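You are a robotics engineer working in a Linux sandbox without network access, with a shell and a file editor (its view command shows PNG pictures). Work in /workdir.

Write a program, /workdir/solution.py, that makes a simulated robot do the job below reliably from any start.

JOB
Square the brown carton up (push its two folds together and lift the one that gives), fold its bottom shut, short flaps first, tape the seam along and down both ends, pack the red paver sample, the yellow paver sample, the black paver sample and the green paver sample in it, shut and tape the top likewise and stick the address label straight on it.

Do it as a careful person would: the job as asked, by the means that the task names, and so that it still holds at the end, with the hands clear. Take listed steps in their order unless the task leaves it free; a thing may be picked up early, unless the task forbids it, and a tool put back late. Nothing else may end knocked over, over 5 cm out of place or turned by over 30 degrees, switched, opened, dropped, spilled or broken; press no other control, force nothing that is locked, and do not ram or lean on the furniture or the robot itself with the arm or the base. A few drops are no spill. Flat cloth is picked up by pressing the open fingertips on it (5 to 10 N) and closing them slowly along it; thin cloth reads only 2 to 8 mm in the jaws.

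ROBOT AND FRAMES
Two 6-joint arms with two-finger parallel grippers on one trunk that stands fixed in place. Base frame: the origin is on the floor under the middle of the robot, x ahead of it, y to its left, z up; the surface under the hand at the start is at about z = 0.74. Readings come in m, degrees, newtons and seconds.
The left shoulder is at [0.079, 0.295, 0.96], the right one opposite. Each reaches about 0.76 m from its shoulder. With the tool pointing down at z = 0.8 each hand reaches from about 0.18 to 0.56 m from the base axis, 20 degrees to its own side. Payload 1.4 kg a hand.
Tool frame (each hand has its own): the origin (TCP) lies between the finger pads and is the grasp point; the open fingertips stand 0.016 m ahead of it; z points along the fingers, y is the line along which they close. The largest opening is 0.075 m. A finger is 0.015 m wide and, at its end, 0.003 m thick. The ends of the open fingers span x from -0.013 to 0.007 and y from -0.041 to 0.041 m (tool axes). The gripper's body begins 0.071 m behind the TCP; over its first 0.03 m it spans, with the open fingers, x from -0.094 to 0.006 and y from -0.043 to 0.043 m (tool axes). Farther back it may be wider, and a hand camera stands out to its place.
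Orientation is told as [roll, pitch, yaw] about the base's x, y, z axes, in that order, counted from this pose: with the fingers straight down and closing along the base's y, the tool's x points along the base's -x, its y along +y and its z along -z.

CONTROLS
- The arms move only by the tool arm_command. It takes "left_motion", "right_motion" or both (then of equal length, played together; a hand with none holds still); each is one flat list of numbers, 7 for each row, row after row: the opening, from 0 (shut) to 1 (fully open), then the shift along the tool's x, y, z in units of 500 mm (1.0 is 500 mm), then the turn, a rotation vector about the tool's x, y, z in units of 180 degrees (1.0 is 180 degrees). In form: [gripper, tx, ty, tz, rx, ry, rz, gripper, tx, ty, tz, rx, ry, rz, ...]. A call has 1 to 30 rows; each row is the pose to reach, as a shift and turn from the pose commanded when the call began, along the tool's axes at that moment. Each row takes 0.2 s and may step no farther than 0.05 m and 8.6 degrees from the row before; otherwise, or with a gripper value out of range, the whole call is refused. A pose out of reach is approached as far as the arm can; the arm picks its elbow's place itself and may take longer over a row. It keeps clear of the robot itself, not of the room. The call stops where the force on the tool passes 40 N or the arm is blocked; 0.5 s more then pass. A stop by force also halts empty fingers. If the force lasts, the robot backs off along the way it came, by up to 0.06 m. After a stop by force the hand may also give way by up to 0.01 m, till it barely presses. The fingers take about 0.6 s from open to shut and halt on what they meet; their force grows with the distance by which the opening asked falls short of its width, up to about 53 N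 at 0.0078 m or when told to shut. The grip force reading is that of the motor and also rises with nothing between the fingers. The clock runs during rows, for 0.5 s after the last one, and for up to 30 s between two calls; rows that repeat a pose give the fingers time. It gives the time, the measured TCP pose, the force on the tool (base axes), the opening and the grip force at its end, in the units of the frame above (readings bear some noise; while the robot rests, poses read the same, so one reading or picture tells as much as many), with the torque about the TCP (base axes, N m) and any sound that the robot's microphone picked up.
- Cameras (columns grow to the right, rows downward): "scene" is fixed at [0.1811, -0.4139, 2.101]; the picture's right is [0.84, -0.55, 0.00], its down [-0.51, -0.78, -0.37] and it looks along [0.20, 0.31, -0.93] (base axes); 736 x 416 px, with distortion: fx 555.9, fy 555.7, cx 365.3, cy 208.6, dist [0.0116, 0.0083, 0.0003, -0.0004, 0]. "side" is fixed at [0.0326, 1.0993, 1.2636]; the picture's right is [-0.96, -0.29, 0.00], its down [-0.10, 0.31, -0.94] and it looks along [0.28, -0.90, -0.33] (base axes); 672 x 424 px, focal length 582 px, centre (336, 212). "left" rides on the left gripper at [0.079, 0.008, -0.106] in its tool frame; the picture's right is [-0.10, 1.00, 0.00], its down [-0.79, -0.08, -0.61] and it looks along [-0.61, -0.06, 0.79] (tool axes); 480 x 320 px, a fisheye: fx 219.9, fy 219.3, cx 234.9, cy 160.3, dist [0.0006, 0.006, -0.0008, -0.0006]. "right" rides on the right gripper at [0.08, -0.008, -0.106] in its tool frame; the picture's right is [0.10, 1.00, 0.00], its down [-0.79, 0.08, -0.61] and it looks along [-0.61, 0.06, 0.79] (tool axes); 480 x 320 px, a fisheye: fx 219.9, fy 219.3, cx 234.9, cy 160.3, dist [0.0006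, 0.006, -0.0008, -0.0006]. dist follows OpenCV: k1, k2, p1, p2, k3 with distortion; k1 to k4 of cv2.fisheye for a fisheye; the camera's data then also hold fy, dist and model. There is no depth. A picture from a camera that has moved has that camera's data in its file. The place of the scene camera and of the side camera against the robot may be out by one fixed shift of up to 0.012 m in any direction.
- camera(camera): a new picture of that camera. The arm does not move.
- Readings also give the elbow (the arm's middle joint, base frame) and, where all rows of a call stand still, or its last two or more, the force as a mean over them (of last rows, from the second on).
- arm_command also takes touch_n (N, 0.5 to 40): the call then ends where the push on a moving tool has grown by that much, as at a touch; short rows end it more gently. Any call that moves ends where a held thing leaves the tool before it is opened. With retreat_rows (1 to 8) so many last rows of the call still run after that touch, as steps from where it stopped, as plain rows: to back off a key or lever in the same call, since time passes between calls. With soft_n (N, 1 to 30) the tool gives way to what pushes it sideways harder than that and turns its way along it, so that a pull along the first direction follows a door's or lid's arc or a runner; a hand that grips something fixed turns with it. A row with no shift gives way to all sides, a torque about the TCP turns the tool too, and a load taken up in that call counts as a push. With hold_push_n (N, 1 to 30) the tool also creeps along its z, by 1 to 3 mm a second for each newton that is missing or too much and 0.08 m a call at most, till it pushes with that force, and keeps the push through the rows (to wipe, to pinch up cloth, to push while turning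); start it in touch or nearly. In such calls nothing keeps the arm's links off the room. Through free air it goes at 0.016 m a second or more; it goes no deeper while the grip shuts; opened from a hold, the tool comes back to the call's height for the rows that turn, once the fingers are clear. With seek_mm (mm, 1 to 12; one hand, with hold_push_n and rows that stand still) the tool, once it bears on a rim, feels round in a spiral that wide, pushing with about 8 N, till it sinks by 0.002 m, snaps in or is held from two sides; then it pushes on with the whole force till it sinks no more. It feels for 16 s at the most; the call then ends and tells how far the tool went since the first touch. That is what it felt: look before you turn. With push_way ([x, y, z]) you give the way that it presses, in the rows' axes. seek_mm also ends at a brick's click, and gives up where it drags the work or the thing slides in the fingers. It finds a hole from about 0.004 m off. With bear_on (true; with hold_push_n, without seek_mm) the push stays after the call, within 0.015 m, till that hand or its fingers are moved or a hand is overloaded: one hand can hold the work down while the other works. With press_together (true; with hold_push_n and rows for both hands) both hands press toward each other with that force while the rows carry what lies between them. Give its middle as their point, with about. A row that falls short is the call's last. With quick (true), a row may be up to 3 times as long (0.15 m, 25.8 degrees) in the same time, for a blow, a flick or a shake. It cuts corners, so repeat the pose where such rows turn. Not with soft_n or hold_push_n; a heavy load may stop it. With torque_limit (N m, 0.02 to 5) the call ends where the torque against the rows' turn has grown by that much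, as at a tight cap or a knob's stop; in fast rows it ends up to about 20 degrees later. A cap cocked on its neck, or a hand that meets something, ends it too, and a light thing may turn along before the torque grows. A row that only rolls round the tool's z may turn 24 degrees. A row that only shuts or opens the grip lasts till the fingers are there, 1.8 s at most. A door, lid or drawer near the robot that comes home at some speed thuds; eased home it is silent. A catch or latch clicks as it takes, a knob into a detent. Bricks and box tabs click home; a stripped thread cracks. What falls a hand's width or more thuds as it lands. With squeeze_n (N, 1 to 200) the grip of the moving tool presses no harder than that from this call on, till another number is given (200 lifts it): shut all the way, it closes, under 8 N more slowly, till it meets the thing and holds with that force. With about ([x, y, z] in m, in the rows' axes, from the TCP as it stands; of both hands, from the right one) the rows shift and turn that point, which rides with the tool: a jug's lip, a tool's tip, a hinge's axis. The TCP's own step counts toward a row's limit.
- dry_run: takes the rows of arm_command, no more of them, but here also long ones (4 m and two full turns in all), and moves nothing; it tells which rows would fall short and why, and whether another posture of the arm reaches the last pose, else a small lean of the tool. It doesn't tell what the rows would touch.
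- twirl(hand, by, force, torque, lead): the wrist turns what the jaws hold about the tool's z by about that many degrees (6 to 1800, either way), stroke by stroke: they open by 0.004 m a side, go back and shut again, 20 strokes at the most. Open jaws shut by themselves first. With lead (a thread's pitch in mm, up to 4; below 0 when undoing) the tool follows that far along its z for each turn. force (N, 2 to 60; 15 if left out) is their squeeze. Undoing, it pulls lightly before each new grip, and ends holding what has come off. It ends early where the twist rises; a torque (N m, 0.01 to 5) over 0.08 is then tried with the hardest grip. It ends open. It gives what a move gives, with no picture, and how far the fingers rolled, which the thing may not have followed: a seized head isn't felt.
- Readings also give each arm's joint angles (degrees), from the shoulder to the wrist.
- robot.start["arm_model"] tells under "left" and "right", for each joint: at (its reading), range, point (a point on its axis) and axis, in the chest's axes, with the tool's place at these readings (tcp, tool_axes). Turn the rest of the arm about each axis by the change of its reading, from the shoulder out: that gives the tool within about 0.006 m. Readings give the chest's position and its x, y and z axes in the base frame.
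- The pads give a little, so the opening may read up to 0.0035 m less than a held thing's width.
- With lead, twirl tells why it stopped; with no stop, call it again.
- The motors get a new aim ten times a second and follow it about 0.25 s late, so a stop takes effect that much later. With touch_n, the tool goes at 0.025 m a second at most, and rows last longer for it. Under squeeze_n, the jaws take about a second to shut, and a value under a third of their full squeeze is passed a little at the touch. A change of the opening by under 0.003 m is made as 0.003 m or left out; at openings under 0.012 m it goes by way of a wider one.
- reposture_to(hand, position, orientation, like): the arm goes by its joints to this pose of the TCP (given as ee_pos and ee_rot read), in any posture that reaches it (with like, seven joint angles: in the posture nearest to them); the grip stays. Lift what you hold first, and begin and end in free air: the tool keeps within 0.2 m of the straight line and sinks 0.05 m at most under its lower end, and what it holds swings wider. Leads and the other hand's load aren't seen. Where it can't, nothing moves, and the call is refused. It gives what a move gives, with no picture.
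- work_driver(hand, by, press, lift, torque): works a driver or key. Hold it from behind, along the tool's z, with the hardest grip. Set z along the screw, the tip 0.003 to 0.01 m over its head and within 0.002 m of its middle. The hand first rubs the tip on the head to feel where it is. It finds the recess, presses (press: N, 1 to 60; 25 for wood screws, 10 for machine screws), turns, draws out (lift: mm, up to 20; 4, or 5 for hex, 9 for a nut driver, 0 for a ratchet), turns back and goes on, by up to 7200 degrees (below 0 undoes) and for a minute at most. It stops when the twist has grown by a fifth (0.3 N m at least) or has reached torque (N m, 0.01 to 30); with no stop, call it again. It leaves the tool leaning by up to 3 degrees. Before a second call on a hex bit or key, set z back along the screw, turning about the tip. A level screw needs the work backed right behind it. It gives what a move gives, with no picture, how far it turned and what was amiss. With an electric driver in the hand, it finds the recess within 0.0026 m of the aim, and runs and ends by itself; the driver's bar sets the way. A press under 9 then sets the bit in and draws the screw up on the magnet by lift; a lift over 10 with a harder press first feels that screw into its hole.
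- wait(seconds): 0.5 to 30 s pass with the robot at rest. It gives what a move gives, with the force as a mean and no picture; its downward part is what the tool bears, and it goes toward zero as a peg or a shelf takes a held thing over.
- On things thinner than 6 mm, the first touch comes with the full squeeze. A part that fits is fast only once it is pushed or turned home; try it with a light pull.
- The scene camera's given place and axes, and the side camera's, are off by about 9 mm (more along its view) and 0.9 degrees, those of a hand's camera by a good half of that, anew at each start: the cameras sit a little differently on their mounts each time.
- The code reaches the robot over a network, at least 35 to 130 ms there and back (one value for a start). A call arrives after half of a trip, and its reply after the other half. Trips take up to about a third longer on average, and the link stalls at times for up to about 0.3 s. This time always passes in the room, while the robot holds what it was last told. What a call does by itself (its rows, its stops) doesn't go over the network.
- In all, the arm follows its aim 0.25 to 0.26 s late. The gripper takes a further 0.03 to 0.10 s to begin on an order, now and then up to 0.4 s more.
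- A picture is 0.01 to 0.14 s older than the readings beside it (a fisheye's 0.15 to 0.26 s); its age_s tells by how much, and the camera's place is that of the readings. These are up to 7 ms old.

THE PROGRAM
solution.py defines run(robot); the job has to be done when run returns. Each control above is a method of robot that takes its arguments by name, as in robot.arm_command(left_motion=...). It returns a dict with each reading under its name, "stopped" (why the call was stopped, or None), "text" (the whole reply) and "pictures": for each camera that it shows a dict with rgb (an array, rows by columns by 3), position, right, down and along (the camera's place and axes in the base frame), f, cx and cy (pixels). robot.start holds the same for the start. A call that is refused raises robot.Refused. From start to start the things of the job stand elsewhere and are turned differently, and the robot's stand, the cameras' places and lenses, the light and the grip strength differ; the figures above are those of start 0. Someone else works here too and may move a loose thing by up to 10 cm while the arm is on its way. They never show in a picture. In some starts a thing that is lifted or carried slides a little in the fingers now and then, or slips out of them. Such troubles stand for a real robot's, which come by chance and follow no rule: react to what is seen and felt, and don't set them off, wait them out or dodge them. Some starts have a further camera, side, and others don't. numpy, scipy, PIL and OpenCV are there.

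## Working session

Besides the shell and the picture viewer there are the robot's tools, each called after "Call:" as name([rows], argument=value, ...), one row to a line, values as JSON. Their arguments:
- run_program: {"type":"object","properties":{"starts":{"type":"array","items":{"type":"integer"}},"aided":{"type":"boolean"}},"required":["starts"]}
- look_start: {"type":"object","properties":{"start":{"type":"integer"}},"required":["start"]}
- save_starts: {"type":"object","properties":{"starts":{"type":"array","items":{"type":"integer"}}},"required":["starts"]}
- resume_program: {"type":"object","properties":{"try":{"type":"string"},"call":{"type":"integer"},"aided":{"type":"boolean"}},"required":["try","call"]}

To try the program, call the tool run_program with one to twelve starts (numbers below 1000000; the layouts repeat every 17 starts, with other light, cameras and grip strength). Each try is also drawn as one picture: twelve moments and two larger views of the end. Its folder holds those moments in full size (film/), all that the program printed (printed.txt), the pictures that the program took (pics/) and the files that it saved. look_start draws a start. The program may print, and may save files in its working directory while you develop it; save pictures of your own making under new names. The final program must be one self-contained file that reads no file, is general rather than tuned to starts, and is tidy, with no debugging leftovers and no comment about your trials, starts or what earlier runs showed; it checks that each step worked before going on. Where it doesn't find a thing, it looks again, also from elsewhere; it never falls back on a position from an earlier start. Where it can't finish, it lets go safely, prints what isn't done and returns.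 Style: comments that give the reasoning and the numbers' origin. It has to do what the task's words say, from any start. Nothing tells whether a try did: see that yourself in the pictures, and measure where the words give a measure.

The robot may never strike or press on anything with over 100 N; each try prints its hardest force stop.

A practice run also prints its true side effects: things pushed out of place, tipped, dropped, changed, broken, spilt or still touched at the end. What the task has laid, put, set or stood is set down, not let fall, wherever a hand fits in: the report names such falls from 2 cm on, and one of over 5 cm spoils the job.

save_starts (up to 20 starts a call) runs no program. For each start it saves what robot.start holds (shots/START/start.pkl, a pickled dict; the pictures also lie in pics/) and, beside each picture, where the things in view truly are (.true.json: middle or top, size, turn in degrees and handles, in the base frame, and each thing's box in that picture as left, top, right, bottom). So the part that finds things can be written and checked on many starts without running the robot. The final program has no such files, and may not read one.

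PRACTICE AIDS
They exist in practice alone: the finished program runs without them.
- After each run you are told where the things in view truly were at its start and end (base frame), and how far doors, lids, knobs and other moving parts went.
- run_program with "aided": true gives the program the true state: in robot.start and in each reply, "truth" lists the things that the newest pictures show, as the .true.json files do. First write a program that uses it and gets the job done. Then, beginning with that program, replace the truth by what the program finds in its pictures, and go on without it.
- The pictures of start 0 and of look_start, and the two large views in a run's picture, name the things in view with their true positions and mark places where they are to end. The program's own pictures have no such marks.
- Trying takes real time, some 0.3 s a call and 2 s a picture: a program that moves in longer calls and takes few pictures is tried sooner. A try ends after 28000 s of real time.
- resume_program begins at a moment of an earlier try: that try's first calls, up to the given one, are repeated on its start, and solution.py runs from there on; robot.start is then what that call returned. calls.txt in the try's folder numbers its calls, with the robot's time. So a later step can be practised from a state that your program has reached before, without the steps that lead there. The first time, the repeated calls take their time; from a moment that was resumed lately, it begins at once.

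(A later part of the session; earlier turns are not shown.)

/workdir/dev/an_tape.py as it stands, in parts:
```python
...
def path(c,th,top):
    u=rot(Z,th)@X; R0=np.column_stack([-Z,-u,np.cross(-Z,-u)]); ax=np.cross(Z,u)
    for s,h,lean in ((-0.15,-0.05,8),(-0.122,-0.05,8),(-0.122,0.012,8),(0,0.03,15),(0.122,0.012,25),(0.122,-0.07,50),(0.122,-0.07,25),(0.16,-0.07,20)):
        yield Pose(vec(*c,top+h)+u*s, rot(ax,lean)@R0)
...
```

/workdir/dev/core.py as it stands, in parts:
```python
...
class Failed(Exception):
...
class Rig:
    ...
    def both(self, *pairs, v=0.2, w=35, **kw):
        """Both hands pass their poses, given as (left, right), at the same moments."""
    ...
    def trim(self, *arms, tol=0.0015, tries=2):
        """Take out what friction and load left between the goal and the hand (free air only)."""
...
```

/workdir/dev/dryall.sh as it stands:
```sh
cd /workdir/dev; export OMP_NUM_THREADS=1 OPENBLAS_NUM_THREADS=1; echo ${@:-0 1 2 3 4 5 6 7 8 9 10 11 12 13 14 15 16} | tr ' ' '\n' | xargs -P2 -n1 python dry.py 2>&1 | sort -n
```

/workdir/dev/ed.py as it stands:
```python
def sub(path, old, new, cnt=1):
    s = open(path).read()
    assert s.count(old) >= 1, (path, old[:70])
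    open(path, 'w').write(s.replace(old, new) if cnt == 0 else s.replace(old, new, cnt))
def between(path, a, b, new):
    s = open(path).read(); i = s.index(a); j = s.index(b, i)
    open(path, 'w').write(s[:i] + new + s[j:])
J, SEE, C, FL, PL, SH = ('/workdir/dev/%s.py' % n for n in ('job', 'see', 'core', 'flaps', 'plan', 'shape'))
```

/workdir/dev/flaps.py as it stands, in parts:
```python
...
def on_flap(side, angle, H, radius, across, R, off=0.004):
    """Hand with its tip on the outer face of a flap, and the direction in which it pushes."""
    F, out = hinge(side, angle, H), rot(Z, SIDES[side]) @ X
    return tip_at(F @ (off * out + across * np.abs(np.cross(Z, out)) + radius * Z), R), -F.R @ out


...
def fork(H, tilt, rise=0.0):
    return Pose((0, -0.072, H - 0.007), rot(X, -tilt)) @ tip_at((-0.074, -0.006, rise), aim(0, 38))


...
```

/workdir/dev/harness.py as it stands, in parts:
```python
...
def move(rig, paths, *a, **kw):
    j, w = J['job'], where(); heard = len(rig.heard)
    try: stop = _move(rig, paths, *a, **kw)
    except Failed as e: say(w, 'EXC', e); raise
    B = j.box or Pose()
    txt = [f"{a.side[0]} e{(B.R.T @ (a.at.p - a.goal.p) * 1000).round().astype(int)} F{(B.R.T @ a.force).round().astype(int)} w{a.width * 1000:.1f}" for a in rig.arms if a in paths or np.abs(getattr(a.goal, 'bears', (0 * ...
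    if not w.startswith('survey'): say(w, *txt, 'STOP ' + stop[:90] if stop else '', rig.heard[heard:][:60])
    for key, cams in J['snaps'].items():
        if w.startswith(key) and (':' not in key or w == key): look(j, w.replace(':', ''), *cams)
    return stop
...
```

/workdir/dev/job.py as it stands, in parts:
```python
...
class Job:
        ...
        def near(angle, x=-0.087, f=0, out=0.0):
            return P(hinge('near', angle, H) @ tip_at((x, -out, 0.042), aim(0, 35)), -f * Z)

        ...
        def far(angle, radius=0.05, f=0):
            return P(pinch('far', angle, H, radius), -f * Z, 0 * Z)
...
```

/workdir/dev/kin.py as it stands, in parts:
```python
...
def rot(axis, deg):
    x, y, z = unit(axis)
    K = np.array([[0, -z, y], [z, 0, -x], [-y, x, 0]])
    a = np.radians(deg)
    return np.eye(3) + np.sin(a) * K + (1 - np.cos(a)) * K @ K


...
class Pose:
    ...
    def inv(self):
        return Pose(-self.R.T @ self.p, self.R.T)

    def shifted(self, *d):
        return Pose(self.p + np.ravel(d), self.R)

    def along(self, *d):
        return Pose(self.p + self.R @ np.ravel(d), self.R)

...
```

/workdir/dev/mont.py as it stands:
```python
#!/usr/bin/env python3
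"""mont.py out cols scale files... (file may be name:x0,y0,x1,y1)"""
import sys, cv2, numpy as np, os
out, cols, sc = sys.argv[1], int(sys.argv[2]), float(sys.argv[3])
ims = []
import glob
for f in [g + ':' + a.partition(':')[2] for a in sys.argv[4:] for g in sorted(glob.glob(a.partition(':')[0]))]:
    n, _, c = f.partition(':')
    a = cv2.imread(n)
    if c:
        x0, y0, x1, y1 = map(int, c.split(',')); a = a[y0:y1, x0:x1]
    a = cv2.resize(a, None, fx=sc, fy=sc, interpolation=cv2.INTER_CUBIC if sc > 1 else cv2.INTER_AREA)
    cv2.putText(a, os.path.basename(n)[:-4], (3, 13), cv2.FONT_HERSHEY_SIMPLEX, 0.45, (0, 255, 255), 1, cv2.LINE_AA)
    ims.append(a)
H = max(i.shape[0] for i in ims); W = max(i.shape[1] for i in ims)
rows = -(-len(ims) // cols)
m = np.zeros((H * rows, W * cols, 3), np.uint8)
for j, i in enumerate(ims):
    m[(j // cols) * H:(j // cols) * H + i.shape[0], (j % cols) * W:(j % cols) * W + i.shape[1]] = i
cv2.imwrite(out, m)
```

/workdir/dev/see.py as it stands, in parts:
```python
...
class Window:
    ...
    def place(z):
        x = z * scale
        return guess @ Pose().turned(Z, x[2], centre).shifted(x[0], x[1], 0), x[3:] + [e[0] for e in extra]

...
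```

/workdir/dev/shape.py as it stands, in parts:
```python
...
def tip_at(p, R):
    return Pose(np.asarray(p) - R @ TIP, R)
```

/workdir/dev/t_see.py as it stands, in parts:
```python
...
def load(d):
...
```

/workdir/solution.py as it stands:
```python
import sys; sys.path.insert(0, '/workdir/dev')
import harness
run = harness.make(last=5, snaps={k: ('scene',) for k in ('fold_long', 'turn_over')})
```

```bash
cd /workdir; python dev/show.py 0 G:671 | cut -c1-170 | tail -n +9
```

```text
[202|267] G:671 l e[3 2 1] F[-2 0 9] w12.8 r e[4 -4 -11] F[3 3 3] w46.1 | .427 -.057 -48 z864 lw90 rbf116 lbf106 fbf42 Kbf-6
[204|270] G:682 l e[3 2 1] F[-1 0 10] w12.5 r e[-3 2 3] F[1 2 0] w64.1 | .427 -.057 -48 z864 lw90 rbf86 lbf106 fbf42 Kbf-6
[206|271] G:684 l e[3 1 2] F[-4 -1 12] w12.2 | .428 -.056 -49 z864 lw90 rbf87 lbf98 fbf50 Kbf-6
[208|273] G:685 l e[2 -1 5] F[-4 -1 13] w11.9 | .427 -.057 -50 z864 lw91 rbf88 lbf91 fbf56 Kbf-6
[210|275] G:686 l e[-2 -2 5] F[-7 -1 18] w11.9 | .427 -.054 -50 z862 lw92 rbf89 lbf98 fbf63 Kbf-6
[212|277] G:688 l e[7 2 5] F[2 0 3] w12.2 | .431 -.061 -50 z863 lw92 rbf88 lbf101 fbf32 Kbf-6
[214|280] G:690 l e[3 1 -2] F[1 -1 -1] w45.2 | .438 -.031 -52 z873 lw91 rbf86 lbf87 fbf26 Kbf-6
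[216|282] G:691 l e[3 1 -1] F[3 -1 1] w2.6 | .423 -.041 -49 z877 lw90 rbf84 lbf83 fbf25 Kbf-6
[218|285] G:692 l e[-3 -4 -8] F[-1 -1 5] w2.6 | .426 -.034 -51 z864 lw91 rbf89 lbf88 fbf69 Kbf-6
[220|288] G:693 l e[-3 -4 -8] F[-1 -1 4] w2.6 r e[-3 -1 3] F[-1 -2 0] | .426 -.034 -51 z864 lw91 rbf89 lbf88 fbf69 Kbf-6
[222|289] G:694 l e[-3 -4 -8] F[0 -1 4] w2.6 r e[-3 1 4] F[0 -1 -1] | .426 -.034 -51 z864 lw91 rbf89 lbf88 fbf69 Kbf-6
[224|291] G:694 l e[-3 -4 -8] F[-1 -1 5] w2.6 r e[-2 -1 3] F[-1 -3 -1] | .426 -.034 -51 z864 lw91 rbf89 lbf88 fbf69 Kbf-6
[226|293] G:695 l e[-2 -3 -7] F[-1 0 -1] w2.6 r e[-2 -5 0] F[-3 -4 6] | .427 -.034 -51 z864 lw91 rbf89 lbf88 fbf69 Kbf-6
[228|296] G:697 l e[3 1 0] F[1 0 -2] w18.6 r e[-2 -3 2] F[-1 -4 6] | .429 -.033 -50 z864 lw90 rbf88 lbf88 fbf65 Kbf-6
[230|298] G:698 r e[1 4 4] F[-2 -3 11] | .427 -.034 -50 z864 lw90 rbf90 lbf90 fbf90 Kbf-6
[232|301] G:705 l e[-1 2 4] F[-4 -1 -3] w52.8 r e[1 4 4] F[-2 -3 11] | .427 -.034 -50 z864 lw90 rbf90 lbf90 fbf90 Kbf-6
[235|301] FIT see_box:153 guess (.420 -.057 -49) got (.421 -.034 -51) [-6. 9.] share .98 true (.427 -.034 -50) ([.369, -.084, .864], -5.0,
[236|304] G:707 l e[1 -1 3] F[-3 0 -2] w52.8 r e[1 4 4] F[-1 -2 11] | .427 -.034 -50 z864 lw90 rbf90 lbf90 fbf90 Kbf-6
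[238|305] G:708 l e[1 0 3] F[-2 -1 1] w2.6 r e[0 4 4] F[-2 -2 11] | .426 -.036 -51 z864 lw90 rbf90 lbf90 fbf90
[240|310] G:711 l e[0 -1 2] F[-4 -1 4] w2.6 r e[0 4 4] F[-2 -1 11] | .427 -.035 -50 z864 lw90 rbf90 lbf90 fbf90 Kbf69
[242|312] G:714 l e[2 1 2] F[-1 -1 0] w2.6 r e[0 4 4] F[-1 -2 12] | .428 -.035 -50 z864 lw89 rbf90 lbf90 fbf90 Kbf38
[244|314] G:715 l e[2 1 3] F[-1 0 -1] w22.6 r e[0 4 4] F[-2 -1 12] | .428 -.035 -50 z864 lw89 rbf90 lbf90 fbf90 Kbf34
[246|315] G:716 l e[4 2 4] F[1 0 0] w22.6 r e[0 4 4] F[-1 -2 11] | .428 -.035 -50 z864 lw89 rbf90 lbf90 fbf90 Kbf34
[248|318] G:721 l e[2 -1 3] F[1 0 1] w44.7 r e[0 4 4] F[-1 -3 11] | .428 -.035 -50 z864 lw89 rbf90 lbf90 fbf90 Kbf34
[250|321] G:722 l e[-6 4 -2] F[-3 -1 15] w44.7 r e[0 3 3] F[-1 -1 12] | .423 -.039 -50 z864 lw89 rbf90 lbf90 fbf90 Kbf89
[252|323] G:723 l e[-7 3 -3] F[-1 1 18] w44.7 r e[-3 0 2] F[0 1 0] | .423 -.039 -50 z864 lw89 rbf90 lbf90 fbf90 Kbf89 Ktf-3 | .423 -.039 -50 z864 lw89 rbf90 lbf90 fbf90 K
[256|324] checkpoint 06 call 256 real 276
[256|324] end real 276
```

```bash
cd /workdir; python - <<'EOF'
import pickle,glob,sys
sys.path.insert(0,'dev')
from kin import *
np.set_printoptions(precision=0,suppress=True)
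B=Pose((0.427,-0.057,0.74),rot(Z,-49))
for f in sorted(glob.glob('runs/071_start40/p2*scene.pk'))[3:10]:
    t={x['name']:x for x in pickle.load(open(f,'rb'))[1]}
    print(f[-36:-9], *[(k[12:], (B.inv()@np.array(t[k]['centre']))*1000) for k in ('brown carton','brown carton left wall','brown carton right wall','brown carton back wall','brown carton front bottom flap') if k in t])
EOF
R=runs/071_start40; python dev/mont.py v/a.png 4 1.9 "$R/p21[1357]*.png:200,170,390,340"
```

```text
t40/p207_fold_long_flaps684 ('', array([  0., -76., 124.])) (' left wall', array([-111.,    1.,  124.])) (' right wall', array([112.,   1., 124.])) (' back wall', array([  0.,  78., 124.])) (' front bottom flap', array([ -0., -46., 196.]))
t40/p209_fold_long_flaps685 ('', array([ -0., -77., 124.])) (' left wall', array([-112.,    2.,  124.])) (' right wall', array([112.,  -2., 124.])) (' back wall', array([  0.,  77., 124.])) (' front bottom flap', array([  0., -45., 194.]))
t40/p211_fold_long_flaps686 ('', array([ -1., -74., 132.])) (' left wall', array([-114.,    5.,  122.])) (' right wall', array([109.,   1., 144.])) (' back wall', array([ -4.,  79., 133.])) (' front bottom flap', array([ -6., -41., 198.]))
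t40/p213_fold_long_flaps688 ('', array([  7., -77., 127.])) (' left wall', array([-106.,    2.,  123.])) (' right wall', array([118.,  -2., 131.])) (' back wall', array([  4.,  78., 128.])) (' front bottom flap', array([  5., -57., 208.]))
t40/p215_fold_long_flaps690 ('', array([-15., -51., 137.])) (' left wall', array([-124.,   31.,  133.])) (' right wall', array([ 99.,  20., 129.])) (' back wall', array([-11., 102., 125.])) (' front bottom flap', array([-12., -28., 218.]))
t40/p217_fold_long_flaps691 ('', array([-14., -68., 138.])) (' left wall', array([-127.,    8.,  137.])) (' right wall', array([ 97.,   8., 129.])) (' back wall', array([-15.,  85., 128.])) (' front bottom flap', array([-12., -47., 220.]))
t40/p219_fold_long_flaps692 ('', array([-18., -62., 124.])) (' left wall', array([-130.,   19.,  124.])) (' right wall', array([ 94.,  11., 124.])) (' back wall', array([-16.,  91., 124.])) (' front bottom flap', array([-18., -27., 186.]))
```

View /workdir/v/a.png

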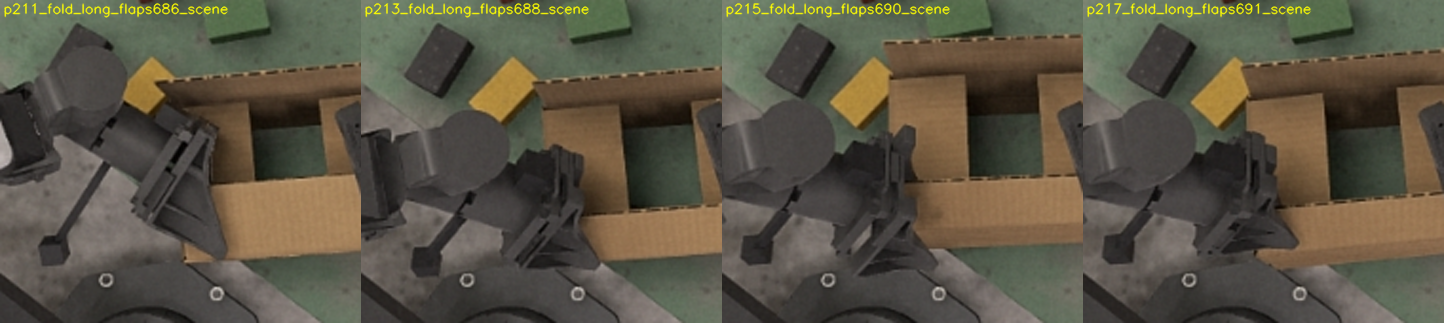

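```bash
cd /workdir/dev; cat > /tmp/e1.py <<'EOF'
import sys; sys.path.insert(0,'/workdir/dev')
from ed import *
between(J, "        def near(angle, x=-0.087, f=0, out=0.0):", "        def far(angle, radius=0.05, f=0):", '''        def near(angle, f=0, off=0.004):
            """A flat hand meets the flap with the tip's rough corner, so it can press straight down and leave the light box in place."""
            return P(on_flap('near', angle, H, 0.054, 0.045, aim(112, 40), off)[0], (0, 0.2 * f, -f))
        R.opening = 0.85
        rig.go(R, hold(85, 0.045, 0), hold(85, 0.045, 0).shifted(0, 0, 0.03), P(tip_at((0.085, 0.02, H + 0.1), aim(115, 45, 6))), v=0.12)
        R.opening = 0
        rig.both((P(fork(H, 52, 0.002), -8 * Z), near(45).shifted(0, 0, 0.06)), (P(fork(H, 64, 0.008), -9 * Z), near(50, off=0.025)), v=0.12, w=15)
        rig.trim(R)
        rig.both((P(fork(H, 64, 0.008), -9 * Z), near(55)), (P(fork(H, 66, 0.009), -7 * Z), near(58, 6)), (P(fork(H, 70, 0.013), -3 * Z), near(67, 9)), v=0.04)
        # The least rub would drag the box, so the outer finger moves well off before the left hand leaves.
        L.opening = 0.38
        out = fork(H, 68, 0.016).along(0, -0.008, 0)
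        rig.go(L, P(out), P(out.along(0, 0, -0.07)), P(fork(H, 45, 0.03).along(0, 0, -0.09)), v=0.06)
        rig.go(R, near(80, 10), near(92, 13), v=0.04)
        if R.miss > 0.018:
            raise Failed('the near flap does not go down')

''')
EOF
python /tmp/e1.py;  timeout 500 bash dryall.sh 6 1 2>&1 | tail -12; sed -i 's/last=5/last=99/' ../solution.py; sed -i "s/('fold_long', 'turn_over')/('fold_long_flaps:68', 'turn_over')/" ../solution.py; sed -i "s/if w.startswith(key) and (':' not in key or w == key)/if w.startswith(key)/" harness.py; sed -i 's/last=99/last=5/' ../solution.py
```

```text
1 (0.41 -0.12 -52) (0.45 -0.19 -70) (0.53 -0.58 25) t 661 cpu 26 puts 4 nudges 0 slides 5 take:261fix=6 tape:750fix=2 tape:752fix=0 tape:756fix=3 
6 (0.43 -0.11 -52) (0.47 -0.15 -80) (0.54 -0.54 40) t 658 cpu 25 puts 4 nudges 0 slides 5 tape:756fix=8 
```

Call:
resume_program(try="066_start40", call=191, aided=true)

```text
start 40: the program ran to its end; ended at 308 s after 35 calls; force stops 0; side effects: sample carton back bottom is still touched; sample carton front bottom is still touched; picture: runs/072_start40/film.png
truly, at the start (base frame, m): brown carton middle [0.504, -0.159, 0.742], turned -110.0 degrees; paver sample middle [0.539, 0.232, 0.757], turned 59.0 degrees; brown carton inside top [0.464, -0.144, 0.818], turned -110.0 degrees; paver sample middle [0.411, 0.155, 0.757], turned -96.0 degrees; paver sample middle [0.396, 0.244, 0.757], turned 97.0 degrees; paver sample middle [0.548, 0.123, 0.757], turned 46.0 degrees; address label middle [0.693, 0.14, 0.815], turned -77.0 degrees; brown carton left bottom flap middle [0.439, -0.097, 0.748], turned to 0.0 degrees (shut 90.0, open 0.0); brown carton front bottom flap middle [0.423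, -0.129, 0.742], turned to 0.0 degrees (shut 90.0, open 0.0); brown carton back bottom flap middle [0.371, -0.27, 0.751], turned to 0.0 degrees (shut 90.0, open 0.0); brown carton right bottom flap middle [0.362, -0.304, 0.744], turned to -0.0 degrees (shut 90.0, open 0.0); brown carton left wall middle [0.516, -0.126, 0.748], turned to 2.0 degrees (shut 90.0, open 0.0); brown carton back wall middle [0.452, -0.3, 0.751], turned to 178.0 degrees (shut 90.0, open 0.0); label feeder middle [0.718, 0.146, 0.777], turned -77.0 degrees; brown carton left top flap middle [0.593, -0.155, 0.748], turned to 0.0 degrees (shut 90.0, open 0.0); brown carton front top flap middle [0.585, -0.189, 0.742], turned to 0.0 degrees (shut 90.0, open 0.0)
truly, at the end (base frame, m): brown carton middle [0.365, -0.089, 0.864], turned -53.0 degrees; paver sample middle [0.539, 0.232, 0.757], turned 59.0 degrees; brown carton inside top [0.427, -0.043, 0.906], turned -53.0 degrees; paver sample middle [0.411, 0.155, 0.757], turned -96.0 degrees; paver sample middle [0.396, 0.244, 0.757], turned 97.0 degrees; paver sample middle [0.548, 0.123, 0.757], turned 46.0 degrees; address label middle [0.693, 0.14, 0.815], turned -77.0 degrees; brown carton left bottom flap middle [0.383, 0.013, 0.908], turned to 90.0 degrees (shut 90.0, open 0.0); brown carton left wall middle [0.362, 0.044, 0.864], turned to 87.4 degrees (shut 90.0, open 0.0); brown carton front bottom flap middle [0.396, -0.066, 0.912], turned to 90.3 degrees (shut 90.0, open 0.0); brown carton back bottom flap middle [0.461, -0.025, 0.912], turned to 90.0 degrees (shut 90.0, open 0.0); brown carton right bottom flap middle [0.474, -0.104, 0.908], turned to 90.0 degrees (shut 90.0, open 0.0); brown carton back wall middle [0.492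, -0.002, 0.864], turned to 92.6 degrees (shut 90.0, open 0.0); brown carton right wall middle [0.495, -0.135, 0.864], turned to 87.4 degrees (shut 90.0, open 0.0); brown carton left top flap middle [0.362, 0.044, 0.781], turned to 0.0 degrees (shut 90.0, open 0.0); brown carton back top flap middle [0.493, -0.002, 0.778], turned to -0.8 degrees (shut 90.0, open 0.0)
truly, parts that move: brown carton left bottom flap turns from 90 (shut) to 0 (open) degrees: 0 at the start, 0 to 105.1 on the way, 90 at the end; brown carton front bottom flap turns from 90 (shut) to 0 (open) degrees: 0 at the start, -0.5 to 90.3 on the way, 90.3 at the end; brown carton back bottom flap turns from 90 (shut) to 0 (open) degrees: 0 at the start, -5.8 to 90 on the way, 90 at the end; brown carton right bottom flap turns from 90 (shut) to 0 (open) degrees: -0 at the start, -0 to 115.7 on the way, 90 at the end; brown carton left wall turns from 90 (shut) to 0 (open) degrees: 2 at the start, 2 to 90.5 on the way, 87.4 at the end; brown carton back wall turns from 90 (shut) to 0 (open) degrees: 178 at the start, 89.5 to 178 on the way, 92.6 at the end; brown carton left top flap turns from 90 (shut) to 0 (open) degrees: 0 at the start, 0 to 0 on the way, 0 at the end; brown carton front top flap turns from 90 (shut) to 0 (open) degrees: 0 at the start, -1.5 to 2.4 on the way, 0.3 at the end
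done to 5
```

```bash
cd /workdir; python dev/show.py 0 G:671 | cut -c1-170 | tail -n +9
```

```text
[198|267] G:671 l e[3 2 1] F[-1 0 8] w12.8 r e[3 -4 -11] F[3 4 3] w46.1
[199|269] G:679 l e[3 2 1] F[0 1 9] w12.5 r e[-3 2 3] F[1 1 -1] w64.1
[200|272] G:681 l e[3 -1 5] F[-3 -1 10] w12.2 r e[-4 1 2] F[1 1 0] | .427 -.056 -50 z864 lw90 rbf88 lbf91 fbf54 Kbf-6
[202|273] G:682 l e[3 -1 5] F[-2 -3 11] w12.2 r e[-1 1 2] F[0 -1 0] | .427 -.056 -50 z864 lw90 rbf88 lbf91 fbf54 Kbf-6
[204|275] G:682 l e[3 -1 5] F[-3 -2 11] w12.2 r e[-2 1 1] F[1 1 0] | .427 -.056 -50 z864 lw90 rbf88 lbf91 fbf54 Kbf-6
[206|278] G:683 l e[7 4 6] F[-3 -1 14] w11.3 r e[1 8 10] F[-1 -1 9] | .437 -.048 -46 z863 lw90 rbf88 lbf98 fbf61 Kbf-6
[208|281] G:687 l e[3 1 1] F[-1 -1 -2] w28.4 r e[-9 1 5] F[-3 -2 8] | .433 -.042 -53 z864 lw88 rbf87 lbf89 fbf60 Kbf-6
[210|283] G:688 r e[0 6 4] F[-2 -3 10] | .431 -.043 -53 z864 lw88 rbf90 lbf90 fbf90 Kbf-6
[212|286] G:695 l e[0 1 4] F[-2 0 -2] w52.5 r e[0 5 4] F[-2 -3 11]
[214|286] FIT see_box:153 guess (.421 -.057 -49) got (.423 -.045 -54) [-7. 9.] share .98 true (.431 -.043 -53) ([.368, -.087, .864], -53.0,
[215|288] G:697 l e[1 -1 4] F[0 -1 0] w52.5 r e[0 5 4] F[-2 -2 10]
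[216|289] G:698 l e[1 0 4] F[-2 0 0] w2.6 r e[0 5 4] F[-2 -2 9]
[217|295] G:701 l e[1 0 2] F[-4 -1 3] w2.6 r e[0 5 4] F[-2 -1 11]
[218|297] G:704 l e[2 2 4] F[-3 -1 0] w2.6 r e[0 5 5] F[-1 -1 10]
[219|298] G:705 l e[2 2 4] F[0 0 0] w22.6 r e[0 5 5] F[-1 -1 11]
[220|299] G:706 l e[5 3 4] F[1 -1 1] w22.6 r e[0 5 5] F[-1 -1 11]
[221|302] G:711 l e[3 0 3] F[0 0 0] w44.7 r e[0 5 5] F[-1 -1 12]
[222|305] G:712 l e[-6 1 -2] F[-1 0 13] w44.7 r e[0 5 4] F[-1 -1 10]
[223|307] G:713 l e[-7 0 -3] F[0 0 17] w44.7 r e[-2 0 2] F[2 1 0] | .428 -.046 -53 z864 lw87 rbf90 lbf90 fbf90 Kbf90
[226|308] checkpoint 06 call 226 real 196
[226|308] end real 196
```

```bash
cd /workdir; cat solution.py; wc -l dev/*.py
```

```text
import sys; sys.path.insert(0, '/workdir/dev')
import harness
run = harness.make(last=5, snaps={k: ('scene',) for k in ('fold_long_flaps:68', 'turn_over')})
    11 dev/an_base.py
    17 dev/an_body.py
    23 dev/an_c.py
    13 dev/an_cal2.py
    30 dev/an_col.py
    12 dev/an_f.py
    10 dev/an_flap.py
    36 dev/an_g.py
    21 dev/an_guard.py
    20 dev/an_gun.py
    47 dev/an_j.py
    43 dev/an_k.py
    16 dev/an_kp.py
    32 dev/an_lay.py
    12 dev/an_lay2.py
    30 dev/an_m.py
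     7 dev/an_m2.py
    11 dev/an_o.py
    10 dev/an_ortho.py
    23 dev/an_p.py
    15 dev/an_r.py
    13 dev/an_tab.py
    16 dev/an_tape.py
    10 dev/an_tape2.py
    22 dev/an_turn.py
    17 dev/an_turn2.py
    20 dev/an_turn3.py
    25 dev/an_x.py
    32 dev/calib.py
     3 dev/calposes.py
    81 dev/cam.py
   370 dev/core.py
    23 dev/d_brace.py
    11 dev/d_fork.py
    17 dev/d_scan.py
    33 dev/d_steady.py
    88 dev/dbg.py
    44 dev/design.py
    84 dev/dry.py
     8 dev/ed.py
    47 dev/fake.py
    28 dev/flaps.py
    83 dev/harness.py
   878 dev/job.py
   680 dev/job_v0.py
   740 dev/job_v1.py
   153 dev/kin.py
    21 dev/lay_draw.py
    86 dev/lib0.py
    20 dev/mont.py
    87 dev/plan.py
    43 dev/rec.py
   111 dev/reg.py
    28 dev/s2.py
    18 dev/s3.py
     9 dev/s4.py
    24 dev/s5.py
    28 dev/s6.py
     8 dev/s7.py
     9 dev/s8.py
    33 dev/search.py
   186 dev/see.py
   181 dev/see_v1.py
    47 dev/shape.py
    19 dev/show.py
    29 dev/t_see.py
    48 dev/t_top.py
    32 dev/x_stand.py
    29 dev/xh.py
  5061 total
```

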